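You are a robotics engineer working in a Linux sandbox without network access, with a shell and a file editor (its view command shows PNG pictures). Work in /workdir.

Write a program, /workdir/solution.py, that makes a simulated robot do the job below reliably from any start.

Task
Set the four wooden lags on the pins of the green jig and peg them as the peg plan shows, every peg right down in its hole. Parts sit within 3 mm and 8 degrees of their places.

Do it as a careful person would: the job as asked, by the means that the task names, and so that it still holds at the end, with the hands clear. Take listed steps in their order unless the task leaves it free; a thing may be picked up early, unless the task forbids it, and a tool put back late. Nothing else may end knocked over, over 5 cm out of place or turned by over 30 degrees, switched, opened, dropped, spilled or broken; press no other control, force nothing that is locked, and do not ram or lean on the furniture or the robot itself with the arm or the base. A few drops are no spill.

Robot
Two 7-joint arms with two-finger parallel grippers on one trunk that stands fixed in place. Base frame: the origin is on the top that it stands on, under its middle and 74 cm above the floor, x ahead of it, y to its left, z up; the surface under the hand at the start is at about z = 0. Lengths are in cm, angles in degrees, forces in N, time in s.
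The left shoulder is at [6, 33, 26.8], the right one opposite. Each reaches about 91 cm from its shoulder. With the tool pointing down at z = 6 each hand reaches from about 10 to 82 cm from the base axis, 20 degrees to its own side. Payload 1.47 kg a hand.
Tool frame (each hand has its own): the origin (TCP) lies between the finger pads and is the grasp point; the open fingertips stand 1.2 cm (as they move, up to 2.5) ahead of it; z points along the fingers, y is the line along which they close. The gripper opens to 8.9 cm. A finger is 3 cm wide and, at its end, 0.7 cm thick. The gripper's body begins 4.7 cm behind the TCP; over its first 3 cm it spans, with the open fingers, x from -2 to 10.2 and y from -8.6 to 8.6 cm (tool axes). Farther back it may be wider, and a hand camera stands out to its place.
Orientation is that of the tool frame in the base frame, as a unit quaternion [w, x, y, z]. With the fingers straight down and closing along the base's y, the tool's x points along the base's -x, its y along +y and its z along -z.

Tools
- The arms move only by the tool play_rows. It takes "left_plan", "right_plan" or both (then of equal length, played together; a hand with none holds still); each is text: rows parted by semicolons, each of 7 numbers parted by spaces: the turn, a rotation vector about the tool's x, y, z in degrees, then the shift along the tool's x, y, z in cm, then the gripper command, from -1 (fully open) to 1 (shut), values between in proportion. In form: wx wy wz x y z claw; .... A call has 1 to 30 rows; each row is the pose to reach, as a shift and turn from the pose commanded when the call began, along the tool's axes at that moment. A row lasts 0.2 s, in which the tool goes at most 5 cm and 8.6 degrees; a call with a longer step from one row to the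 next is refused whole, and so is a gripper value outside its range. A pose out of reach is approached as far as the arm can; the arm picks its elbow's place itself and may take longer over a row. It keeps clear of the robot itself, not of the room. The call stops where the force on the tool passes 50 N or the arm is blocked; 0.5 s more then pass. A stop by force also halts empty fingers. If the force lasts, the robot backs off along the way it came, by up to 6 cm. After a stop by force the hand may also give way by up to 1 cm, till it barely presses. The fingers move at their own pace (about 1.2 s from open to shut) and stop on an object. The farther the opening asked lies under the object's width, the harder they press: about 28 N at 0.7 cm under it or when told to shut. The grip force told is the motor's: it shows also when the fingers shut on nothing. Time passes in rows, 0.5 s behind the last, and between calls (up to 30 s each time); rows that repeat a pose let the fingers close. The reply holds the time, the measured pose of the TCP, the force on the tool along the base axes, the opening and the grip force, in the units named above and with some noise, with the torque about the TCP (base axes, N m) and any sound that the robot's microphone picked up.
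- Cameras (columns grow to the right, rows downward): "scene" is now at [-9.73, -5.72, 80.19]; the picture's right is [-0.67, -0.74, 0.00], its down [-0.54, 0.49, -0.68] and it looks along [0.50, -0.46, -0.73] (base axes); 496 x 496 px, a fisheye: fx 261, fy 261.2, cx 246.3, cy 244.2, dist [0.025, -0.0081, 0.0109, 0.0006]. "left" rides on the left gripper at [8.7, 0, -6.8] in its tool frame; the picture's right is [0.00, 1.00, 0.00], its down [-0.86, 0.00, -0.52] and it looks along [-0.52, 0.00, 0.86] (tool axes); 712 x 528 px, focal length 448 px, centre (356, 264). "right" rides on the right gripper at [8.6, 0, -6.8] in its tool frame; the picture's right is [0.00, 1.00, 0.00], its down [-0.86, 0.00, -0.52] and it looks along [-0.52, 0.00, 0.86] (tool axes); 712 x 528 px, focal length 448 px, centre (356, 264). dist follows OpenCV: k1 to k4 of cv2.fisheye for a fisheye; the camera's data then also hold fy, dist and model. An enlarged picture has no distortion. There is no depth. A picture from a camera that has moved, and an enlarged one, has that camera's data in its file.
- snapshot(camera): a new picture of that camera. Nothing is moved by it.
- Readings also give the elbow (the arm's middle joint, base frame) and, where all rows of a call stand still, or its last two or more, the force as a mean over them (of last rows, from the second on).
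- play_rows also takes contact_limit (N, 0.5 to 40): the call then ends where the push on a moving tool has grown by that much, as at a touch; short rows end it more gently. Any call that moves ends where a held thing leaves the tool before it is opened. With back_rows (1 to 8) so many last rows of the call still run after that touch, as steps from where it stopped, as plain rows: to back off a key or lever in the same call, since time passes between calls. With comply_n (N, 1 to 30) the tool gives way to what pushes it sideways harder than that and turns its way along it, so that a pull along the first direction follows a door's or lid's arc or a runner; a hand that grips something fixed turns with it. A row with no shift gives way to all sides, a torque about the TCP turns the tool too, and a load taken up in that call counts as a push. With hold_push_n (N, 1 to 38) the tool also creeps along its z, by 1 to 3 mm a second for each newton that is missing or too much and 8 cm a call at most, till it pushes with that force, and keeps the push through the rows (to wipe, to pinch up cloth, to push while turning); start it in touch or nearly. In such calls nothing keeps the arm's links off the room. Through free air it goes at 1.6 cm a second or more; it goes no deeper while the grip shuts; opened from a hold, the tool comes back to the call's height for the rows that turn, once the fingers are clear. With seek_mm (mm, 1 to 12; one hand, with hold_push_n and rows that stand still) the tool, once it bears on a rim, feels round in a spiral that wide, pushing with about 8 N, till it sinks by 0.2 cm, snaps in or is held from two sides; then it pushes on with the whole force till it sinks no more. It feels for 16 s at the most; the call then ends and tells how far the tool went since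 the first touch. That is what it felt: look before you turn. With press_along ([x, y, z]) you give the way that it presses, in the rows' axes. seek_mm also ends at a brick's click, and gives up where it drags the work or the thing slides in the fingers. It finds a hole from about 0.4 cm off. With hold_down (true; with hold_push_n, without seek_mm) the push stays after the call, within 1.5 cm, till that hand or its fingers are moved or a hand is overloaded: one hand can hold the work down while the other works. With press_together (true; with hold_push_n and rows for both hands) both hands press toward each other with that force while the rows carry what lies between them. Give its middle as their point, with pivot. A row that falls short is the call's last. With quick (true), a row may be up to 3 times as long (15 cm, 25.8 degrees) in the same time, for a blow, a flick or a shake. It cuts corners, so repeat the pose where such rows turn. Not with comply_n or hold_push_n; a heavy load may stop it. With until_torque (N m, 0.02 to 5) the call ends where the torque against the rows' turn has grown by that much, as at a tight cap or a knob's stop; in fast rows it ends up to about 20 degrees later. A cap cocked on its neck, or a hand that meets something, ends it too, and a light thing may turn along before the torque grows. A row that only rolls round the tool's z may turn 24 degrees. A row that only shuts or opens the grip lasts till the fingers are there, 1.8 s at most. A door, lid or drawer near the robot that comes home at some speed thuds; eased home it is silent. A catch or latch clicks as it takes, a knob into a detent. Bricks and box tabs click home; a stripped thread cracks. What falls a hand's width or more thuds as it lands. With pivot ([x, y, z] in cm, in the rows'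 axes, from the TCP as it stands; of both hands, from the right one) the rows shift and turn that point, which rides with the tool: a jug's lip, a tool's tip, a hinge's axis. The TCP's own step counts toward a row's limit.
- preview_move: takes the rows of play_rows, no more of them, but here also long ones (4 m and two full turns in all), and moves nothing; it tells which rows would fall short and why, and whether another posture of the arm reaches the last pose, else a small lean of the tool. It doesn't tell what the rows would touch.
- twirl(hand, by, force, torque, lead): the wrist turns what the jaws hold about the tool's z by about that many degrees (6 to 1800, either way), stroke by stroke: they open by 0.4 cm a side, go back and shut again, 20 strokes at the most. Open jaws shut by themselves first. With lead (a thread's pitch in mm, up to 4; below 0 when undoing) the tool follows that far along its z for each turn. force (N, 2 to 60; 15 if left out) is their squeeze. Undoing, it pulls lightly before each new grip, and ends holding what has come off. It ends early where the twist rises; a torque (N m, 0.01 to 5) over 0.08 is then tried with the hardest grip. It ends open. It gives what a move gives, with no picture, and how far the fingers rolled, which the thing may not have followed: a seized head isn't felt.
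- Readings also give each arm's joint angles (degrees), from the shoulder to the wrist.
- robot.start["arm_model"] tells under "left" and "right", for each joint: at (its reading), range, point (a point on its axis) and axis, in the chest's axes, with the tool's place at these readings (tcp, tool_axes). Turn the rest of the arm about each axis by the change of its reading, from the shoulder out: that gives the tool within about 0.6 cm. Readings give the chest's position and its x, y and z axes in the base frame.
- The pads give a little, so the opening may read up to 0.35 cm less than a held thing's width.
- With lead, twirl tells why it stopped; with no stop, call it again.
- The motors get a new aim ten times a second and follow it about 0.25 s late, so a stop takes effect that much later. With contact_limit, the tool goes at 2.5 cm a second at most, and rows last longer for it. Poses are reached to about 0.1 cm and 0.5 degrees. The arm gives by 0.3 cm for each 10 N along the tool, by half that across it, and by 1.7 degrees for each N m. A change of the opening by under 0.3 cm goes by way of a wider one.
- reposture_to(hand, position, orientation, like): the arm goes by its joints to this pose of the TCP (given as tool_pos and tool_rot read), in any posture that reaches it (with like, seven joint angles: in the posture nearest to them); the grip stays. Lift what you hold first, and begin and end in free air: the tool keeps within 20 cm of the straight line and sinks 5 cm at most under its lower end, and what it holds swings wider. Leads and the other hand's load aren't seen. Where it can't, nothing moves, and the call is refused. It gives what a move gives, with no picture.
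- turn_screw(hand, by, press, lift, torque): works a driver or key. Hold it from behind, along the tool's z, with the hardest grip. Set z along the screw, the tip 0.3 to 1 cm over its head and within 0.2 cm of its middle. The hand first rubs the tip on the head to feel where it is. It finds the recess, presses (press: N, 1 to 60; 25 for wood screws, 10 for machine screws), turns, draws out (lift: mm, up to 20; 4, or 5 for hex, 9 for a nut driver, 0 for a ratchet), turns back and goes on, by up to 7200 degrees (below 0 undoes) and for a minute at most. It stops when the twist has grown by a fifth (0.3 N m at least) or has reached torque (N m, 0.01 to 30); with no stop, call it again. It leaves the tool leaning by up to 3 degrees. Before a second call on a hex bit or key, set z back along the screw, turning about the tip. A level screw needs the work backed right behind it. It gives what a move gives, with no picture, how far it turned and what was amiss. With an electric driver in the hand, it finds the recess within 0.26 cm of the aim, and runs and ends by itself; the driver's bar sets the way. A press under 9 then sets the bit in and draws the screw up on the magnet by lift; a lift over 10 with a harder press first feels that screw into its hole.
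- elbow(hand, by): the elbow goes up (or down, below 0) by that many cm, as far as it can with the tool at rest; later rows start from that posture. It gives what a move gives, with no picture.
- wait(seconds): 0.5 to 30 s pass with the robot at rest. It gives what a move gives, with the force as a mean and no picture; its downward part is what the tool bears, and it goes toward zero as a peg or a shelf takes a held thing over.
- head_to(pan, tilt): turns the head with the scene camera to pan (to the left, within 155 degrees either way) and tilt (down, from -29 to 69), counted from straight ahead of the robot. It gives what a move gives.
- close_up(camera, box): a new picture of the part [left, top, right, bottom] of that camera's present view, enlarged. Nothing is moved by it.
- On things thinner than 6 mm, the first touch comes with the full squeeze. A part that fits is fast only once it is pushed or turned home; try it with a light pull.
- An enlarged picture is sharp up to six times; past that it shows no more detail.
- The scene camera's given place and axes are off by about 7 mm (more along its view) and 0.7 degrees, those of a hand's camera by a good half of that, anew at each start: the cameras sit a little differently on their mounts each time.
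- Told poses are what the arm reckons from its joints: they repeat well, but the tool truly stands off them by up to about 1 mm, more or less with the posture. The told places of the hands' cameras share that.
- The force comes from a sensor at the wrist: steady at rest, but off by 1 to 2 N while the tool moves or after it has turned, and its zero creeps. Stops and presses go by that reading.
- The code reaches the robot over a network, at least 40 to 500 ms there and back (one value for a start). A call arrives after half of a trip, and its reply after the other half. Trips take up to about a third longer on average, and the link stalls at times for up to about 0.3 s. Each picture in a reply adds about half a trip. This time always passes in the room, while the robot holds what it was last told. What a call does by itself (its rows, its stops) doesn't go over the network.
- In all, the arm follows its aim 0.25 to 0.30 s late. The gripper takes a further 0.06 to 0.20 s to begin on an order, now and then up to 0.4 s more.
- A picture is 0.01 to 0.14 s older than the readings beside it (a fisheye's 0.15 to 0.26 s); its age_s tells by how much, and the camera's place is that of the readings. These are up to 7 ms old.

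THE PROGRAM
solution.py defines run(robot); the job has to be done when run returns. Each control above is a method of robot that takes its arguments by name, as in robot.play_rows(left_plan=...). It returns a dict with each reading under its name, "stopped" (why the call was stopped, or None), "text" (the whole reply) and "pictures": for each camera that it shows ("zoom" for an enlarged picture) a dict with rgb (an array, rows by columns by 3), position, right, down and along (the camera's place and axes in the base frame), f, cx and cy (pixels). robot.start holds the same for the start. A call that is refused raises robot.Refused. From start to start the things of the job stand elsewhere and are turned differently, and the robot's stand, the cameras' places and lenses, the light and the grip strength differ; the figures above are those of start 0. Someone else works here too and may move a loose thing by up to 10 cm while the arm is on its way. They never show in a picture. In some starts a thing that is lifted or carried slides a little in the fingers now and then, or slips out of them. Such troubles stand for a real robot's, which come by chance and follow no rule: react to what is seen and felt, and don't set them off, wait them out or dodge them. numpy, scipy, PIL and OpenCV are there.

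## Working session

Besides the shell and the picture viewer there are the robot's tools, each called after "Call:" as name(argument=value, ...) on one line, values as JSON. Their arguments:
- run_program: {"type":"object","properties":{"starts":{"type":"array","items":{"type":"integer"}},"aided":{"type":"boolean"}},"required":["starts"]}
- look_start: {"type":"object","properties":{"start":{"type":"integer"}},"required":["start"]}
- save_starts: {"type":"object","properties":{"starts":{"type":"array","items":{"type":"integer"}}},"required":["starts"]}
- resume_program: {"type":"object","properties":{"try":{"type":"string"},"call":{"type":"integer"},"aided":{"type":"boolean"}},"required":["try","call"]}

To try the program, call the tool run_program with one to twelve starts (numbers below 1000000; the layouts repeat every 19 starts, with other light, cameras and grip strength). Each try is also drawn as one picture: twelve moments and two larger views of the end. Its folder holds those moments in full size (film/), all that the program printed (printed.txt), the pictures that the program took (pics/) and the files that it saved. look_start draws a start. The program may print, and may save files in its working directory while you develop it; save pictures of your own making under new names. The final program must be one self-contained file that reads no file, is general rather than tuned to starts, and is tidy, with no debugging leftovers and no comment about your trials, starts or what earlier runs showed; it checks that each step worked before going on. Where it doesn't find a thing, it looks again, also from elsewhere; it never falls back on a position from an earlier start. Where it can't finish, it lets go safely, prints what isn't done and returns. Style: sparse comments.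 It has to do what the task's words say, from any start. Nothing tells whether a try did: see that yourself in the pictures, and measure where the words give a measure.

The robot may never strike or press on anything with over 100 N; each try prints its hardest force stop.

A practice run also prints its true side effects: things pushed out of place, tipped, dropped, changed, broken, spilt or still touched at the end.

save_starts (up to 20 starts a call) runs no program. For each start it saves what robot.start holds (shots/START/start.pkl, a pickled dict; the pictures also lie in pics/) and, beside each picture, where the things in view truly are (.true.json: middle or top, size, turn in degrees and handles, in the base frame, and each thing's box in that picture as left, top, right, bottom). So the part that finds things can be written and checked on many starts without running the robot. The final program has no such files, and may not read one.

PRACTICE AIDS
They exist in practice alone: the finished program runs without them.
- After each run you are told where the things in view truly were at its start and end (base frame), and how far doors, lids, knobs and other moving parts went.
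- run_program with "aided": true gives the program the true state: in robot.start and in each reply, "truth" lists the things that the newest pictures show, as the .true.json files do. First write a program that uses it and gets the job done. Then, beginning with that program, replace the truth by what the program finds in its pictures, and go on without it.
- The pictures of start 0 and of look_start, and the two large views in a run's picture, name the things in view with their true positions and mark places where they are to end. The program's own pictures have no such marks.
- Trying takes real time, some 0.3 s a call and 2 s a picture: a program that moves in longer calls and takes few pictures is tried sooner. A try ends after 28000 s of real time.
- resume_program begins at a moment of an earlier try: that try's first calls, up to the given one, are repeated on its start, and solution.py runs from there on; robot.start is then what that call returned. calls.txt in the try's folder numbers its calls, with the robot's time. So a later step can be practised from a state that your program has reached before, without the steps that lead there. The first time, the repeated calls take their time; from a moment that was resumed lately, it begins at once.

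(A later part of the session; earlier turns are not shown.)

Call:
run_program(starts=[0,1], aided=true)

```text
start 0: the program ran to its end; ended at 916 s after 545 calls; force stops 0; side effects: none; picture: runs/023_start0/film.png
truly, at the start (base frame, cm): dobby lag middle [8.2, -15.8, 0.7], turned -84.0 degrees; black peg middle [13.0, -60.5, 2.2], turned -90.0 degrees; black peg middle [13.0, -64.5, 2.2], turned -90.0 degrees; black peg middle [13.0, -68.5, 2.2], turned -90.0 degrees; red peg middle [29.0, -64.5, 2.2], turned -90.0 degrees; dobby lag middle [18.1, -14.0, 0.7], turned -93.0 degrees; black peg middle [17.0, -60.5, 2.2], turned -90.0 degrees; black peg middle [17.0, -64.5, 2.2], turned -90.0 degrees; black peg middle [17.0, -68.5, 2.2], turned -90.0 degrees; dobby lag middle [25.7, -18.2, 0.7], turned -91.0 degrees; black peg middle [21.0, -60.5, 2.2], turned -90.0 degrees; black peg middle [21.0, -64.5, 2.2], turned -90.0 degrees; black peg middle [21.0, -68.5, 2.2], turned -90.0 degrees; dobby lag middle [33.9, -24.4, 0.7], turned -72.0 degrees; black peg middle [25.0, -60.5, 2.2], turned -90.0 degrees; black peg middle [25.0, -64.5, 2.2], turned -90.0 degrees
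truly, at the end (base frame, cm): dobby lag middle [29.3, -43.0, 2.3], turned -90.0 degrees; black peg middle [13.0, -60.5, 2.2], turned -90.0 degrees; black peg middle [13.0, -64.5, 2.2], turned -90.0 degrees; black peg middle [13.0, -68.5, 2.2], turned -90.0 degrees; red peg middle [29.0, -64.5, 2.2], turned -90.0 degrees; dobby lag middle [25.1, -43.0, 2.3], turned 90.0 degrees; black peg middle [17.0, -60.5, 2.2], turned -90.0 degrees; black peg middle [17.0, -64.5, 2.2], turned -90.0 degrees; black peg middle [17.0, -68.5, 2.2], turned -90.0 degrees; dobby lag middle [20.8, -43.0, 2.3], turned 90.0 degrees; black peg middle [21.0, -60.6, 2.2], turned -90.0 degrees; black peg middle [21.0, -64.5, 2.2], turned -90.0 degrees; black peg middle [21.0, -68.5, 2.2], turned -90.0 degrees; dobby lag middle [16.7, -43.0, 2.3], turned -90.0 degrees; black peg middle [29.0, -68.5, 2.2], turned 44.0 degrees; black peg middle [25.0, -64.5, 2.2], turned -90.0 degrees
truly, parts that move: mailer right front ear turns from 90 (shut) to 0 (open) degrees: -0 at the start, -0 to -0 on the way, -0 at the end; mailer right side turns from 90 (shut) to 0 (open) degrees: 0 at the start, 0 to 0 on the way, 0 at the end; mailer inner wall turns from 90 (shut) to 0 (open) degrees: 0 at the start, 0 to 0 on the way, 0 at the end; mailer wall top turns from 90 (shut) to 0 (open) degrees: -0 at the start, -0 to -0 on the way, -0 at the end; mailer front wall turns from 90 (shut) to 0 (open) degrees: -0 at the start, -0 to -0 on the way, -0 at the end
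Not done: hole 1 of lag 1, hole 2 of lag 1, hole 5 of lag 1, hole 7 of lag 1, hole 2 of lag 2, hole 3 of lag 2, hole 6 of lag 2, hole 3 of lag 3, hole 4 of lag 3, hole 5 of lag 3, hole 1 of lag 4, hole 4 of lag 4, hole 6 of lag 4.

start 1: the program ran to its end; ended at 1213 s after 698 calls; force stops 0; side effects: none; picture: runs/023_start1/film.png
truly, at the start (base frame, cm): dobby lag middle [11.2, -11.0, 0.7], turned -98.0 degrees; black peg middle [13.0, -50.5, 2.2], turned -90.0 degrees; black peg middle [13.0, -54.5, 2.2], turned -90.0 degrees; black peg middle [13.0, -58.5, 2.2], turned -90.0 degrees; red peg middle [29.0, -54.5, 2.2], turned -90.0 degrees; dobby lag middle [18.9, -6.2, 0.7], turned -87.0 degrees; black peg middle [17.0, -50.5, 2.2], turned -90.0 degrees; black peg middle [17.0, -54.5, 2.2], turned -90.0 degrees; black peg middle [17.0, -58.5, 2.2], turned -90.0 degrees; dobby lag middle [24.6, -4.2, 0.7], turned -89.0 degrees; black peg middle [21.0, -50.5, 2.2], turned -90.0 degrees; black peg middle [21.0, -54.5, 2.2], turned -90.0 degrees; black peg middle [21.0, -58.5, 2.2], turned -90.0 degrees; dobby lag middle [30.5, -5.8, 0.7], turned -94.0 degrees; black peg middle [25.0, -50.5, 2.2], turned -90.0 degrees; black peg middle [25.0, -54.5, 2.2], turned -90.0 degrees
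truly, at the end (base frame, cm): dobby lag middle [29.3, -33.0, 2.3], turned -90.0 degrees; dobby lag middle [25.1, -33.0, 2.3], turned -90.0 degrees; dobby lag middle [20.9, -33.0, 2.3], turned -90.0 degrees; black peg middle [29.7, -12.3, 0.7], turned -58.0 degrees; dobby lag middle [16.7, -33.0, 2.3], turned -90.0 degrees; peg plan middle [49.1, -34.5, 13.3], turned -100.0 degrees
Not done: hole 1 of lag 1, hole 2 of lag 1, hole 5 of lag 1, hole 7 of lag 1, hole 2 of lag 2, hole 3 of lag 2, hole 6 of lag 2, hole 3 of lag 3, hole 4 of lag 3, hole 5 of lag 3, hole 1 of lag 4, hole 4 of lag 4, hole 6 of lag 4.
```

```bash
cd /workdir; ls; ls runs | tail; python3 dev/t_mg.py 023 2>&1 | tail -40; wc -l dev/src/*.py
```

```text
dev
mont.py
pics
runs
shots
solution.py
start0
v
022_start126
022_start127
022_start128
022_start129
022_start130
022_start131
022_start132
022_start133
023_start0
023_start1
023_start0 127 cost 15.5 peg yaw   16 y -1.5 axis/y  16 head [-0.7  1.5  2.3] tip [-1.5 -1.6  1.7] low 0.13 3.36 True
023_start0 185 cost 15.6 peg yaw  -10 y -2.0 axis/y  10 head [-1.4  1.6  1.8] tip [-0.9 -1.6  2.1] low 0.11 3.36 True
023_start0 243 cost 15.3 peg yaw    7 y -1.4 axis/y   7 head [-0.5  1.6  2.3] tip [-0.8 -1.7  2.1] low 0.09 3.36 True
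023_start0 300 cost 15.7 peg yaw -179 y -2.1 axis/y   1 head [-1.1 -1.6  2.1] tip [-1.   1.7  2.1] low 0.24 3.28 True
023_start0 390 cost 15.4 peg yaw -178 y -1.4 axis/y   2 head [-0.7 -1.6  2.2] tip [-0.6  1.7  2.3] low 0.11 3.32 True
023_start0 471 cost 15.6 peg yaw   92 y -2.4 axis/y  89 head [-1.7  0.1  2.5] tip [ 1.6 -0.   2.1] low 0.48 1.27 True
023_start1 123 cost 15.7 peg yaw  179 y -2.1 axis/y   1 head [-1.1 -1.7  2.2] tip [-1.2  1.6  2.2] low 0.29 3.27 True
023_start1 267 cost 17.3 peg yaw  -22 y -1.0 axis/y  22 head [ 0.8 -1.5  2.4] tip [-0.3  1.6  2.8] low 0.35 2.19 False
023_start1 291 cost 15.5 peg yaw   -6 y -1.1 axis/y   6 head [-0.9  1.6  2.1] tip [-0.6 -1.7  2.3] low 0.14 3.32 True
023_start1 356 cost 16.9 peg yaw   28 y -2.1 axis/y  28 head [ 0.4 -1.3  2.5] tip [1.9 1.6 1.9] low 0.30 1.97 False
023_start1 380 cost 18.3 peg yaw   51 y -1.7 axis/y  51 head [0.5 0.9 2.9] tip [-1.9 -1.1  1.9] low 0.32 2.35 False
023_start1 422 cost 19.8 peg yaw   48 y -1.7 axis/y  48 head [-0.9  1.   2.5] tip [-2.4 -1.2  0.6] low 0.30 2.13 True
023_start1 481 cost 15.8 peg yaw  171 y -2.1 axis/y   9 head [-0.8 -1.7  2.3] tip [-1.3  1.6  2.1] low 0.27 3.35 True
023_start1 538 cost 15.4 peg yaw -173 y -1.1 axis/y   7 head [-0.8 -1.6  2.1] tip [-0.5  1.6  2.4] low 0.10 3.35 True
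023_start1 616 cost 16.3 peg yaw  -21 y -1.0 axis/y  21 head [-1.3  1.5  1.7] tip [-0.5 -1.6  2.5] low 0.15 2.27 True
023_start1 676 cost 15.3 peg yaw   -2 y -1.7 axis/y   2 head [-1.1  1.7  2.1] tip [-0.9 -1.6  2.1] low 0.15 3.32 True
  204 dev/src/a_geo.py
  302 dev/src/b_arm.py
  104 dev/src/c_eye.py
  101 dev/src/d_fit.py
  139 dev/src/e_parts.py
  391 dev/src/f_find.py
  262 dev/src/g_bench.py
  358 dev/src/h_job.py
 1861 total
```

```bash
cd /workdir; cat dev/src/h_job.py
```

```text
# The job

Reach = namedtuple('Reach', 'cost part frame joints')
Move = namedtuple('Move', 'cost grip up down')
NO_MOVE = Move(np.inf, None, None, None)
MOST_STEPS, MOST_SEARCHES, MOST_UNDOINGS, MOST_SETBACKS_IN_A_ROW = 90, 3, 14, 12


def cheapest(options):
    return min(options, key=lambda option: option.cost)


def load_of(kind, hold):
    """A held part as balls in the tool frame, with room for it to swing a little."""
    balls = carry(inv(hold), kind.balls)
    balls[:, 3] += 0.12 * np.maximum(norm(balls[:, :3], axis=1) - 5, 0)
    return balls


class Job:
    def __init__(self, robot):
        self.arm = Arm(robot)
        self.eye = Eye(robot, self.arm)
        self.bench = Bench(self.arm, self.eye)
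        self.held = self.grip = None
        self.failures, self.undoings = [], 0

    # Choosing the next move

    def sockets(self, part):
        """The open places on the jig that want such a part, the most cramped first."""
        bench = self.bench
        names = [name for name, kind in bench.wanted.items() if kind is part.kind and name not in bench.placed]
        if not part.is_lag and not bench.all_seated:
            return []
        goals = [Part(part.kind, bench.socket(name), name) for name in names]
        return sorted(goals, key=lambda goal: distance(goal.frame, self.arm.column.frame))

    def rack_holes(self, part):
        return [] if part.is_lag else [Part(part.kind, frame, IN_RACK, 4) for frame in self.bench.rack_sockets()]

    def clearings(self, part):
        """Free places on the bench from which a part will be easy to take again."""
        arm, bench = self.arm, self.bench
        spots = [bench.around(radius, bearing) for radius in (28, 33, 38, 43) for bearing in range(-60, 71, 10)]
        frames = np.array([level(*spot, yaw) @ rest for spot in spots for yaw in range(0, 360, 30)
                           for rest in part.kind.rests])
        room = block_gap(carry(frames, part.kind.balls), bench.clutter(part)[1:] + arm.tall_things + [bench.others])
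        costs = np.maximum(7 - room, 0) + norm(frames[:, :3, 3] - bench.jig[:3, 3], axis=1) / 10
        goals = [Part(part.kind, frames[k], None, costs[k]) for k in np.argsort(costs)[:72] if room[k] > 1.5]
        for goal in goals:
            if tilt_of(goal.frame) > 80:
                righting = next(grip for grip in part.kind.grips if grip.short)
                goal.cost += 2 * arm.best_posture(goal.frame @ righting.hold, righting.opening)[0] - 4
        return [goal for goal in goals if np.isfinite(goal.cost)]

    def digging(self, peg):
        """A peg that can't be had beside a lag is freed by taking that lag off, after its pegs."""
        bench = self.bench
        rows = [[part for part in bench.pegs if isinstance(part.place, tuple) and part.place[0] == lag.place] + [lag]
                for lag in bench.lags if lag.place is not None and lag.block.beside(peg.middle) < 2.5]
        for *pegs, lag in sorted(rows, key=lambda parts: len(parts) + 2 * (parts[-1].place == 0)):
            for part in pegs or [lag]:
                yield [part], self.rack_holes(part) or self.clearings(part)

    def chores(self):
        """Parts that could be moved and where to, the most pressing first."""
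        bench = self.bench
        spare = [part for part in bench.parts if bench.wanted.get(part.place) is not part.kind]
        spare.sort(key=lambda part: (part.place == IN_RACK, -round(part.top), distance(part.frame, bench.jig)))
        lags, pegs = [part for part in spare if lies_flat(part)], [part for part in spare if not part.is_lag]
        for part in spare:
            if part not in lags and (part.is_lag or bench.fixtures()[0].beside(part.middle) < 0):
                yield [part], self.sockets(part) + self.rack_holes(part)
                yield [part], self.clearings(part)
                if not part.is_lag and self.undoings < MOST_UNDOINGS:
                    yield from self.digging(part)
        for seat in self.sockets(lags[0]) if lags else []:
            yield lags, [seat]
        for lag in lags:
            yield [lag], self.clearings(lag)
        holes = {hole.place: hole for peg in pegs for hole in self.sockets(peg)}
        for hole in sorted(holes.values(), key=lambda hole: distance(hole.frame, self.arm.column.frame)):
            yield from (([peg], self.sockets(peg) if peg.place is None else [hole])
                        for peg in pegs if peg.kind is hole.kind)
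        for peg in (peg for peg in pegs if peg.place != IN_RACK):
            yield [peg], self.rack_holes(peg)
            yield [peg], self.clearings(peg)

    def roomy(self, parts, grip, opening, clutter, short=0):
        """The poses of the parts, as they look alike, in which the hand has room; each with its cost."""
        owners = [part for part in parts for _ in part.kind.turns]
        frames = np.reshape([part.frame @ spin for part in parts for spin in part.kind.turns], (-1, 4, 4))
        frames, hand = frames @ level(z=short), hand_balls(opening)
        tools = frames @ grip.hold
        index = np.flatnonzero((tools[:, 2, 2] < -0.4) & (abs(tools[:, 2, 1]) < 0.75))
        index = index[block_gap(carry(tools[index], hand), clutter) > 0.05]
        tools = tools[index]
        room = np.min([block_gap(carry(backed(tools, height), hand), clutter) for height in (0.25, 1.2, 2.5)], axis=0)
        aside = block_gap(carry(tools, hand), [self.bench.others])
        costs = 8 * np.maximum(0.35 - room, 0) + 5 * np.clip(0.5 - aside, 0, 2) + 5 * self.times_failed(tools)
        return sorted((Reach(cost + owners[k].cost, owners[k], frames[k], None)
                       for k, cost in zip(index[room > 0.05], costs[room > 0.05])), key=lambda reach: reach.cost)

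    def times_failed(self, tools):
        marks = balls_at(4 * np.eye(3))
        return sum(abs(carry(failure, marks) - carry(tools, marks)).max((1, 2)) < 1.5 for failure in self.failures)

    def reachable(self, options, grip, opening):
        """Those that the arm gets to, with its posture above each."""
        arm, found = self.arm, []
        for option in options[:400]:
            tool = option.frame @ grip.hold
            cost, joints = arm.best_posture(tool, opening)
            if joints is not None:
                above = arm.over(tool, opening, load_of(option.part.kind, grip.hold))
                _, joints = arm.best_posture(above, opening, joints)
            if joints is not None:
                found.append(option._replace(cost=option.cost + cost, joints=joints))
            if len(found) == 40:
                break
        return found

    def grips(self, part, goals, clutter):
        """The usual grips; then, for a stray peg that is only to be laid elsewhere, any that the room allows."""
        yield from part.kind.grips
        if not part.is_lag and part.place is None and any(goal.place is None for goal in goals):
            near = [block for block in clutter if block.gap(part.middle) < 6]
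            ways = [turn(2, yaw_of(self.bench.jig) + swing) @ turn(0, 180) @ turn(1, lean)
                    for swing in range(0, 360, 15) for lean in np.arange(-60, 61, 7.5)]
            grips = [makeshift_grip(part, axes, near) for axes in ways
                     if self.arm.best_posture(pose(part.middle, axes) @ level(z=-2), 4)[1] is not None]
            yield from sorted(filter(None, grips), key=lambda grip: grip.cost)[:30]

    def plan(self, part, goals, best):
        """The cheapest way to bring a part to one of the goals, unless the best so far is cheaper."""
        clutter = self.bench.clutter(part) + self.arm.tall_things
        loose = [other.block for other in self.bench.parts if other.place is None and other is not part]
        goals = [goal for goal in goals
                 if all(block_gap(carry(raised(goal.frame, z), part.kind.balls), loose) > 0.05 for z in range(4))]
        for grip in self.grips(part, goals, clutter):
            if grip.cost + 1.5 > best.cost:
                break
            ups = self.roomy([part], grip, grip.opening, clutter)
            downs = ups and self.roomy(goals, grip, grip.release, clutter, grip.short)
            ups = downs and self.reachable(ups, grip, grip.opening)
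            for up, down in itertools.product(ups, ups and self.reachable(downs, grip, grip.release)):
                swing = abs(up.joints - down.joints).max() / 120 + abs(up.joints - self.arm.joints).max() / 240
                best = cheapest([best, Move(grip.cost + up.cost + down.cost + swing, grip, up, down)])
        return best

    def next_move(self):
        for parts, goals in self.chores():
            best = NO_MOVE
            for part in parts if goals else []:
                best = self.plan(part, goals, best)
            if best is not NO_MOVE:
                return best
        return None

    # Handling

    def hover(self, tool, like):
        arm = self.arm
        for _ in range(3):
            _, joints = arm.best_posture(arm.over(tool, arm.opening, arm.load), arm.opening, like)
            if joints is None:
                break
            try:
                arm.travel(joints)
            except NoWay:
                continue
            return self.eye.snap()
        raise NoWay('the hand cannot get over the place')

    def sight(self, picture, part, frame):
        """Where exactly a part lies that is expected at this pose."""
        if part.is_lag:
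            seen, share = fit([picture], part.kind.model, frame, reach=0.5)
        elif part.place is None:
            seen, share = likeliest_peg([self.bench.peg_edges(picture, part)], shifted(frame, squares(0.3, 0.03)))
            share *= 3
        else:
            seen, share = fit([picture], PEG_HEAD, best_shift([picture], PEG_HEAD, frame, 0.5, 0.05).frame, SLID, 0.12)
        note('sight', share, seen[:3, 3] - frame[:3, 3])
        if share < (0.65 if part.kind is LAG else 0.3) or distance(seen, frame) > 0.7:
            raise Setback(f'the {part.kind.name} is not where it was')
        return seen

    def take(self, up, grip):
        arm, part = self.arm, up.part
        arm.set_opening(grip.opening)
        self.failures.append(up.frame @ grip.hold)
        picture = self.hover(up.frame @ grip.hold, up.joints)
        frame = up.frame if grip.slack else self.sight(picture, part, up.frame)
        tool = frame @ grip.hold
        arm.glide(backed(tool, max(arm.aim[2, 3] - tool[2, 3] - 0.5, 0)))
        if arm.feel(tool, 8) > 0.25:
            raise Setback('the fingers met something on their way down')
        if grip.slack:
            arm.feel(backed(tool, -0.7), 4)
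            note('pressed', arm.measured()[:3, 3] - tool[:3, 3], arm.reading['right_wrist_force'])
        if part.is_lag:
            self.sight(self.eye.snap(), part, frame)
        arm.set_opening(0)
        note('gripped', arm.opening, arm.reading['right_finger_force'], arm.reading['right_wrist_force'])
        if not -0.4 - grip.slack < arm.opening - grip.width < 0.25 + grip.slack:
            raise Setback(f'the fingers did not close on the {part.kind.name}')
        self.bench.parts.remove(part)
        self.undoings += self.bench.wanted.get(part.place) is part.kind
        self.held, self.grip, arm.load = part, grip, load_of(part.kind, grip.hold)
        if part.is_lag and not lies_flat(part):
            self.lift_gently(2.2)
        self.bench.mind_heights()
        arm.rise()
        self.failures.pop()

    def lift_gently(self, height):
        if self.arm.feel(raised(self.arm.aim, height), 18) > 0.5:
            self.arm.release(self.grip.release)
            raise Setback(f'the {self.held.kind.name} is caught')

    def check_hold(self, picture):
        """Measures how a lag sits in the fingers, since it may have slid, and lifts it clear if it has swung."""
        if self.held.kind is LAG and (frame := held_lag(picture, self.grip.hold)) is not None:
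            note('held', untwist(self.grip.hold @ inv(picture.tool) @ frame))
            self.grip = self.grip._replace(hold=inv(frame) @ picture.tool)
            self.arm.load = load_of(LAG, self.grip.hold)
            if tilt_of(frame) > 3:
                self.arm.rise()

    def line_up(self, picture, down, clearance):
        """Brings the held part just over its place, as the picture shows both; returns how far off that place is."""
        arm, (model, mark, free) = self.arm, self.bench.landmark(down.part.place)
        self.check_hold(picture)
        seen = fit([picture], model, mark, free, 0.25)
        note('mark', seen.share, untwist(inv(mark) @ seen.frame)[[0, 1, 5]])
        error = seen.frame @ inv(mark) if seen.share > 0.3 else np.eye(4)
        tool = error @ down.frame @ self.grip.hold
        if (arm.best_posture(tool, arm.opening, arm.joints)[1] is None
                or block_gap(carry(tool, hand_balls(arm.opening)), self.bench.clutter()) < -0.1):
            raise NoWay(f'the {self.held.kind.name} sits too far askew in the fingers')
        arm.glide(raised(tool, max(arm.aim[2, 3] - tool[2, 3], clearance)), raised(tool, clearance))
        return error

    def insert(self, picture, down):
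        """Lowers the held part into its place, feeling round where it lands on a rim; returns where that place is."""
        arm = self.arm
        clearance, slack = (2.3, 0.25) if self.held.is_lag else (SHANK + 0.7, 0.85 - self.grip.short)
        for _ in range(3):
            error = self.line_up(picture, down, clearance)
            if self.held.is_lag:
                error = self.line_up(self.eye.snap(), down, clearance)
            tool = error @ down.frame @ self.grip.hold
            arm.feel(raised(tool, -0.8), 6)
            note('down', arm.measured()[2, 3] - tool[2, 3], arm.reading['right_wrist_force'])
            for tries_left in (2, 1, 0):
                if arm.measured()[2, 3] - tool[2, 3] < slack:
                    return error @ down.part.frame
                if not (tries_left and arm.feel_round(14, 0.4)):
                    break
                note('seek', arm.measured()[:3, 3] - tool[:3, 3])
            self.lift_gently(1)
            arm.rise()
            picture = self.eye.snap()
        raise Setback(f'the {self.held.kind.name} does not go into its place')

    def put(self, down):
        """Brings the held part to a goal; tells whether it is then known to be there."""
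        arm, goal = self.arm, down.part
        self.failures.append(down.frame @ self.grip.hold)
        aside = level() if goal.is_lag or goal.place is None else level(-1)
        picture = self.hover(down.frame @ aside @ self.grip.hold, down.joints)
        if goal.place is None:
            self.check_hold(picture)
            tool = down.frame @ self.grip.hold
            arm.glide(arm.over(tool, arm.opening, arm.load), backed(tool, 2))
            self.let_go(backed(tool, -1))
            self.failures.pop()
            self.bench.parts.append(goal)
            return False
        frame = self.insert(picture, down)
        self.failures.pop()
        arm.release(self.grip.release)
        arm.glide(raised(arm.aim, max(5 * goal.is_lag, arm.over(arm.aim, arm.opening)[2, 3] - arm.aim[2, 3])))
        picture = self.eye.snap()
        part = lag_on([picture], frame, goal.place) if goal.is_lag else peg_in([picture], frame, goal.place)
        if part is None:
            raise Setback(f'the {goal.kind.name} does not seem to be in its place')
        self.bench.parts.append(part)
        return True

    def let_go(self, toward):
        self.arm.feel(toward, 5)
        self.arm.release(self.grip.release)
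        self.arm.rise()

    def recover(self):
        """Sets aside what is still held, then withdraws."""
        if len(self.arm.load):
            with contextlib.suppress(Setback):
                self.check_hold(self.eye.snap())
                self.arm.rise()
                downs = self.roomy(self.clearings(self.held), self.grip, self.grip.release, self.bench.clutter()[1:])
                if downs := self.reachable(downs, self.grip, self.grip.release):
                    self.put(cheapest(downs))
        self.withdraw()

    def withdraw(self):
        """Lowers anything held till it rests, lets go and takes the hand up."""
        arm = self.arm
        if len(arm.load):
            self.let_go(raised(arm.aim, -arm.aim[2, 3]))
        if arm.claw == 1 and arm.opening > 0.3:
            arm.release(arm.opening + 0.6)
        arm.floor = max(arm.floor, TRAVEL_FLOOR + 3)
        arm.rise()

    def work(self):
        """Moves one part after another, and looks afresh when in doubt and before it stops."""
        bench, sure, searches, setbacks = self.bench, False, 0, 0
        for _ in range(MOST_STEPS):
            try:
                if not sure:
                    bench.take_stock()
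                if move := self.next_move():
                    note('MOVE', move.up.part.kind.name, move.up.part.middle, '->', move.down.part.place, move.down.part.middle, 'cost', move.cost, 'grip', move.grip.cost, move.grip.hold[:3, 3], move.down.joints.round())
                    self.take(move.up, move.grip)
                    sure, setbacks = self.put(move.down), 0
                    continue
                searches += not sure
                if not sure and (not bench.undone() or searches == MOST_SEARCHES):
                    return
                bench.dismissed, bench.unfound, bench.thorough = [], 0, searches == MOST_SEARCHES - 1
            except (Setback, self.arm.robot.Refused) as setback:
                note('SETBACK', setback)
                print(f'Setback: {setback}.')
                with contextlib.suppress(Setback, self.arm.robot.Refused):
                    self.recover()
                setbacks += 1
                if setbacks == MOST_SETBACKS_IN_A_ROW:
                    return
            sure = False


def run(robot):
    job = Job(robot)
    try:
        job.arm.park_left()
        job.work()
    except Exception as error:
        note('ERROR', __import__('traceback').format_exc())
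        print(f'Stopped by {error!r}.')
        with contextlib.suppress(Setback, robot.Refused):
            job.withdraw()
    undone = [f'lag {name + 1}' if isinstance(name, int) else f'hole {name[1] + 1} of lag {name[0] + 1}'
              for name in job.bench.undone()]
    print(f"Not done: {', '.join(undone)}." if undone else 'All lags are on their pins and pegged as the plan shows.')
```

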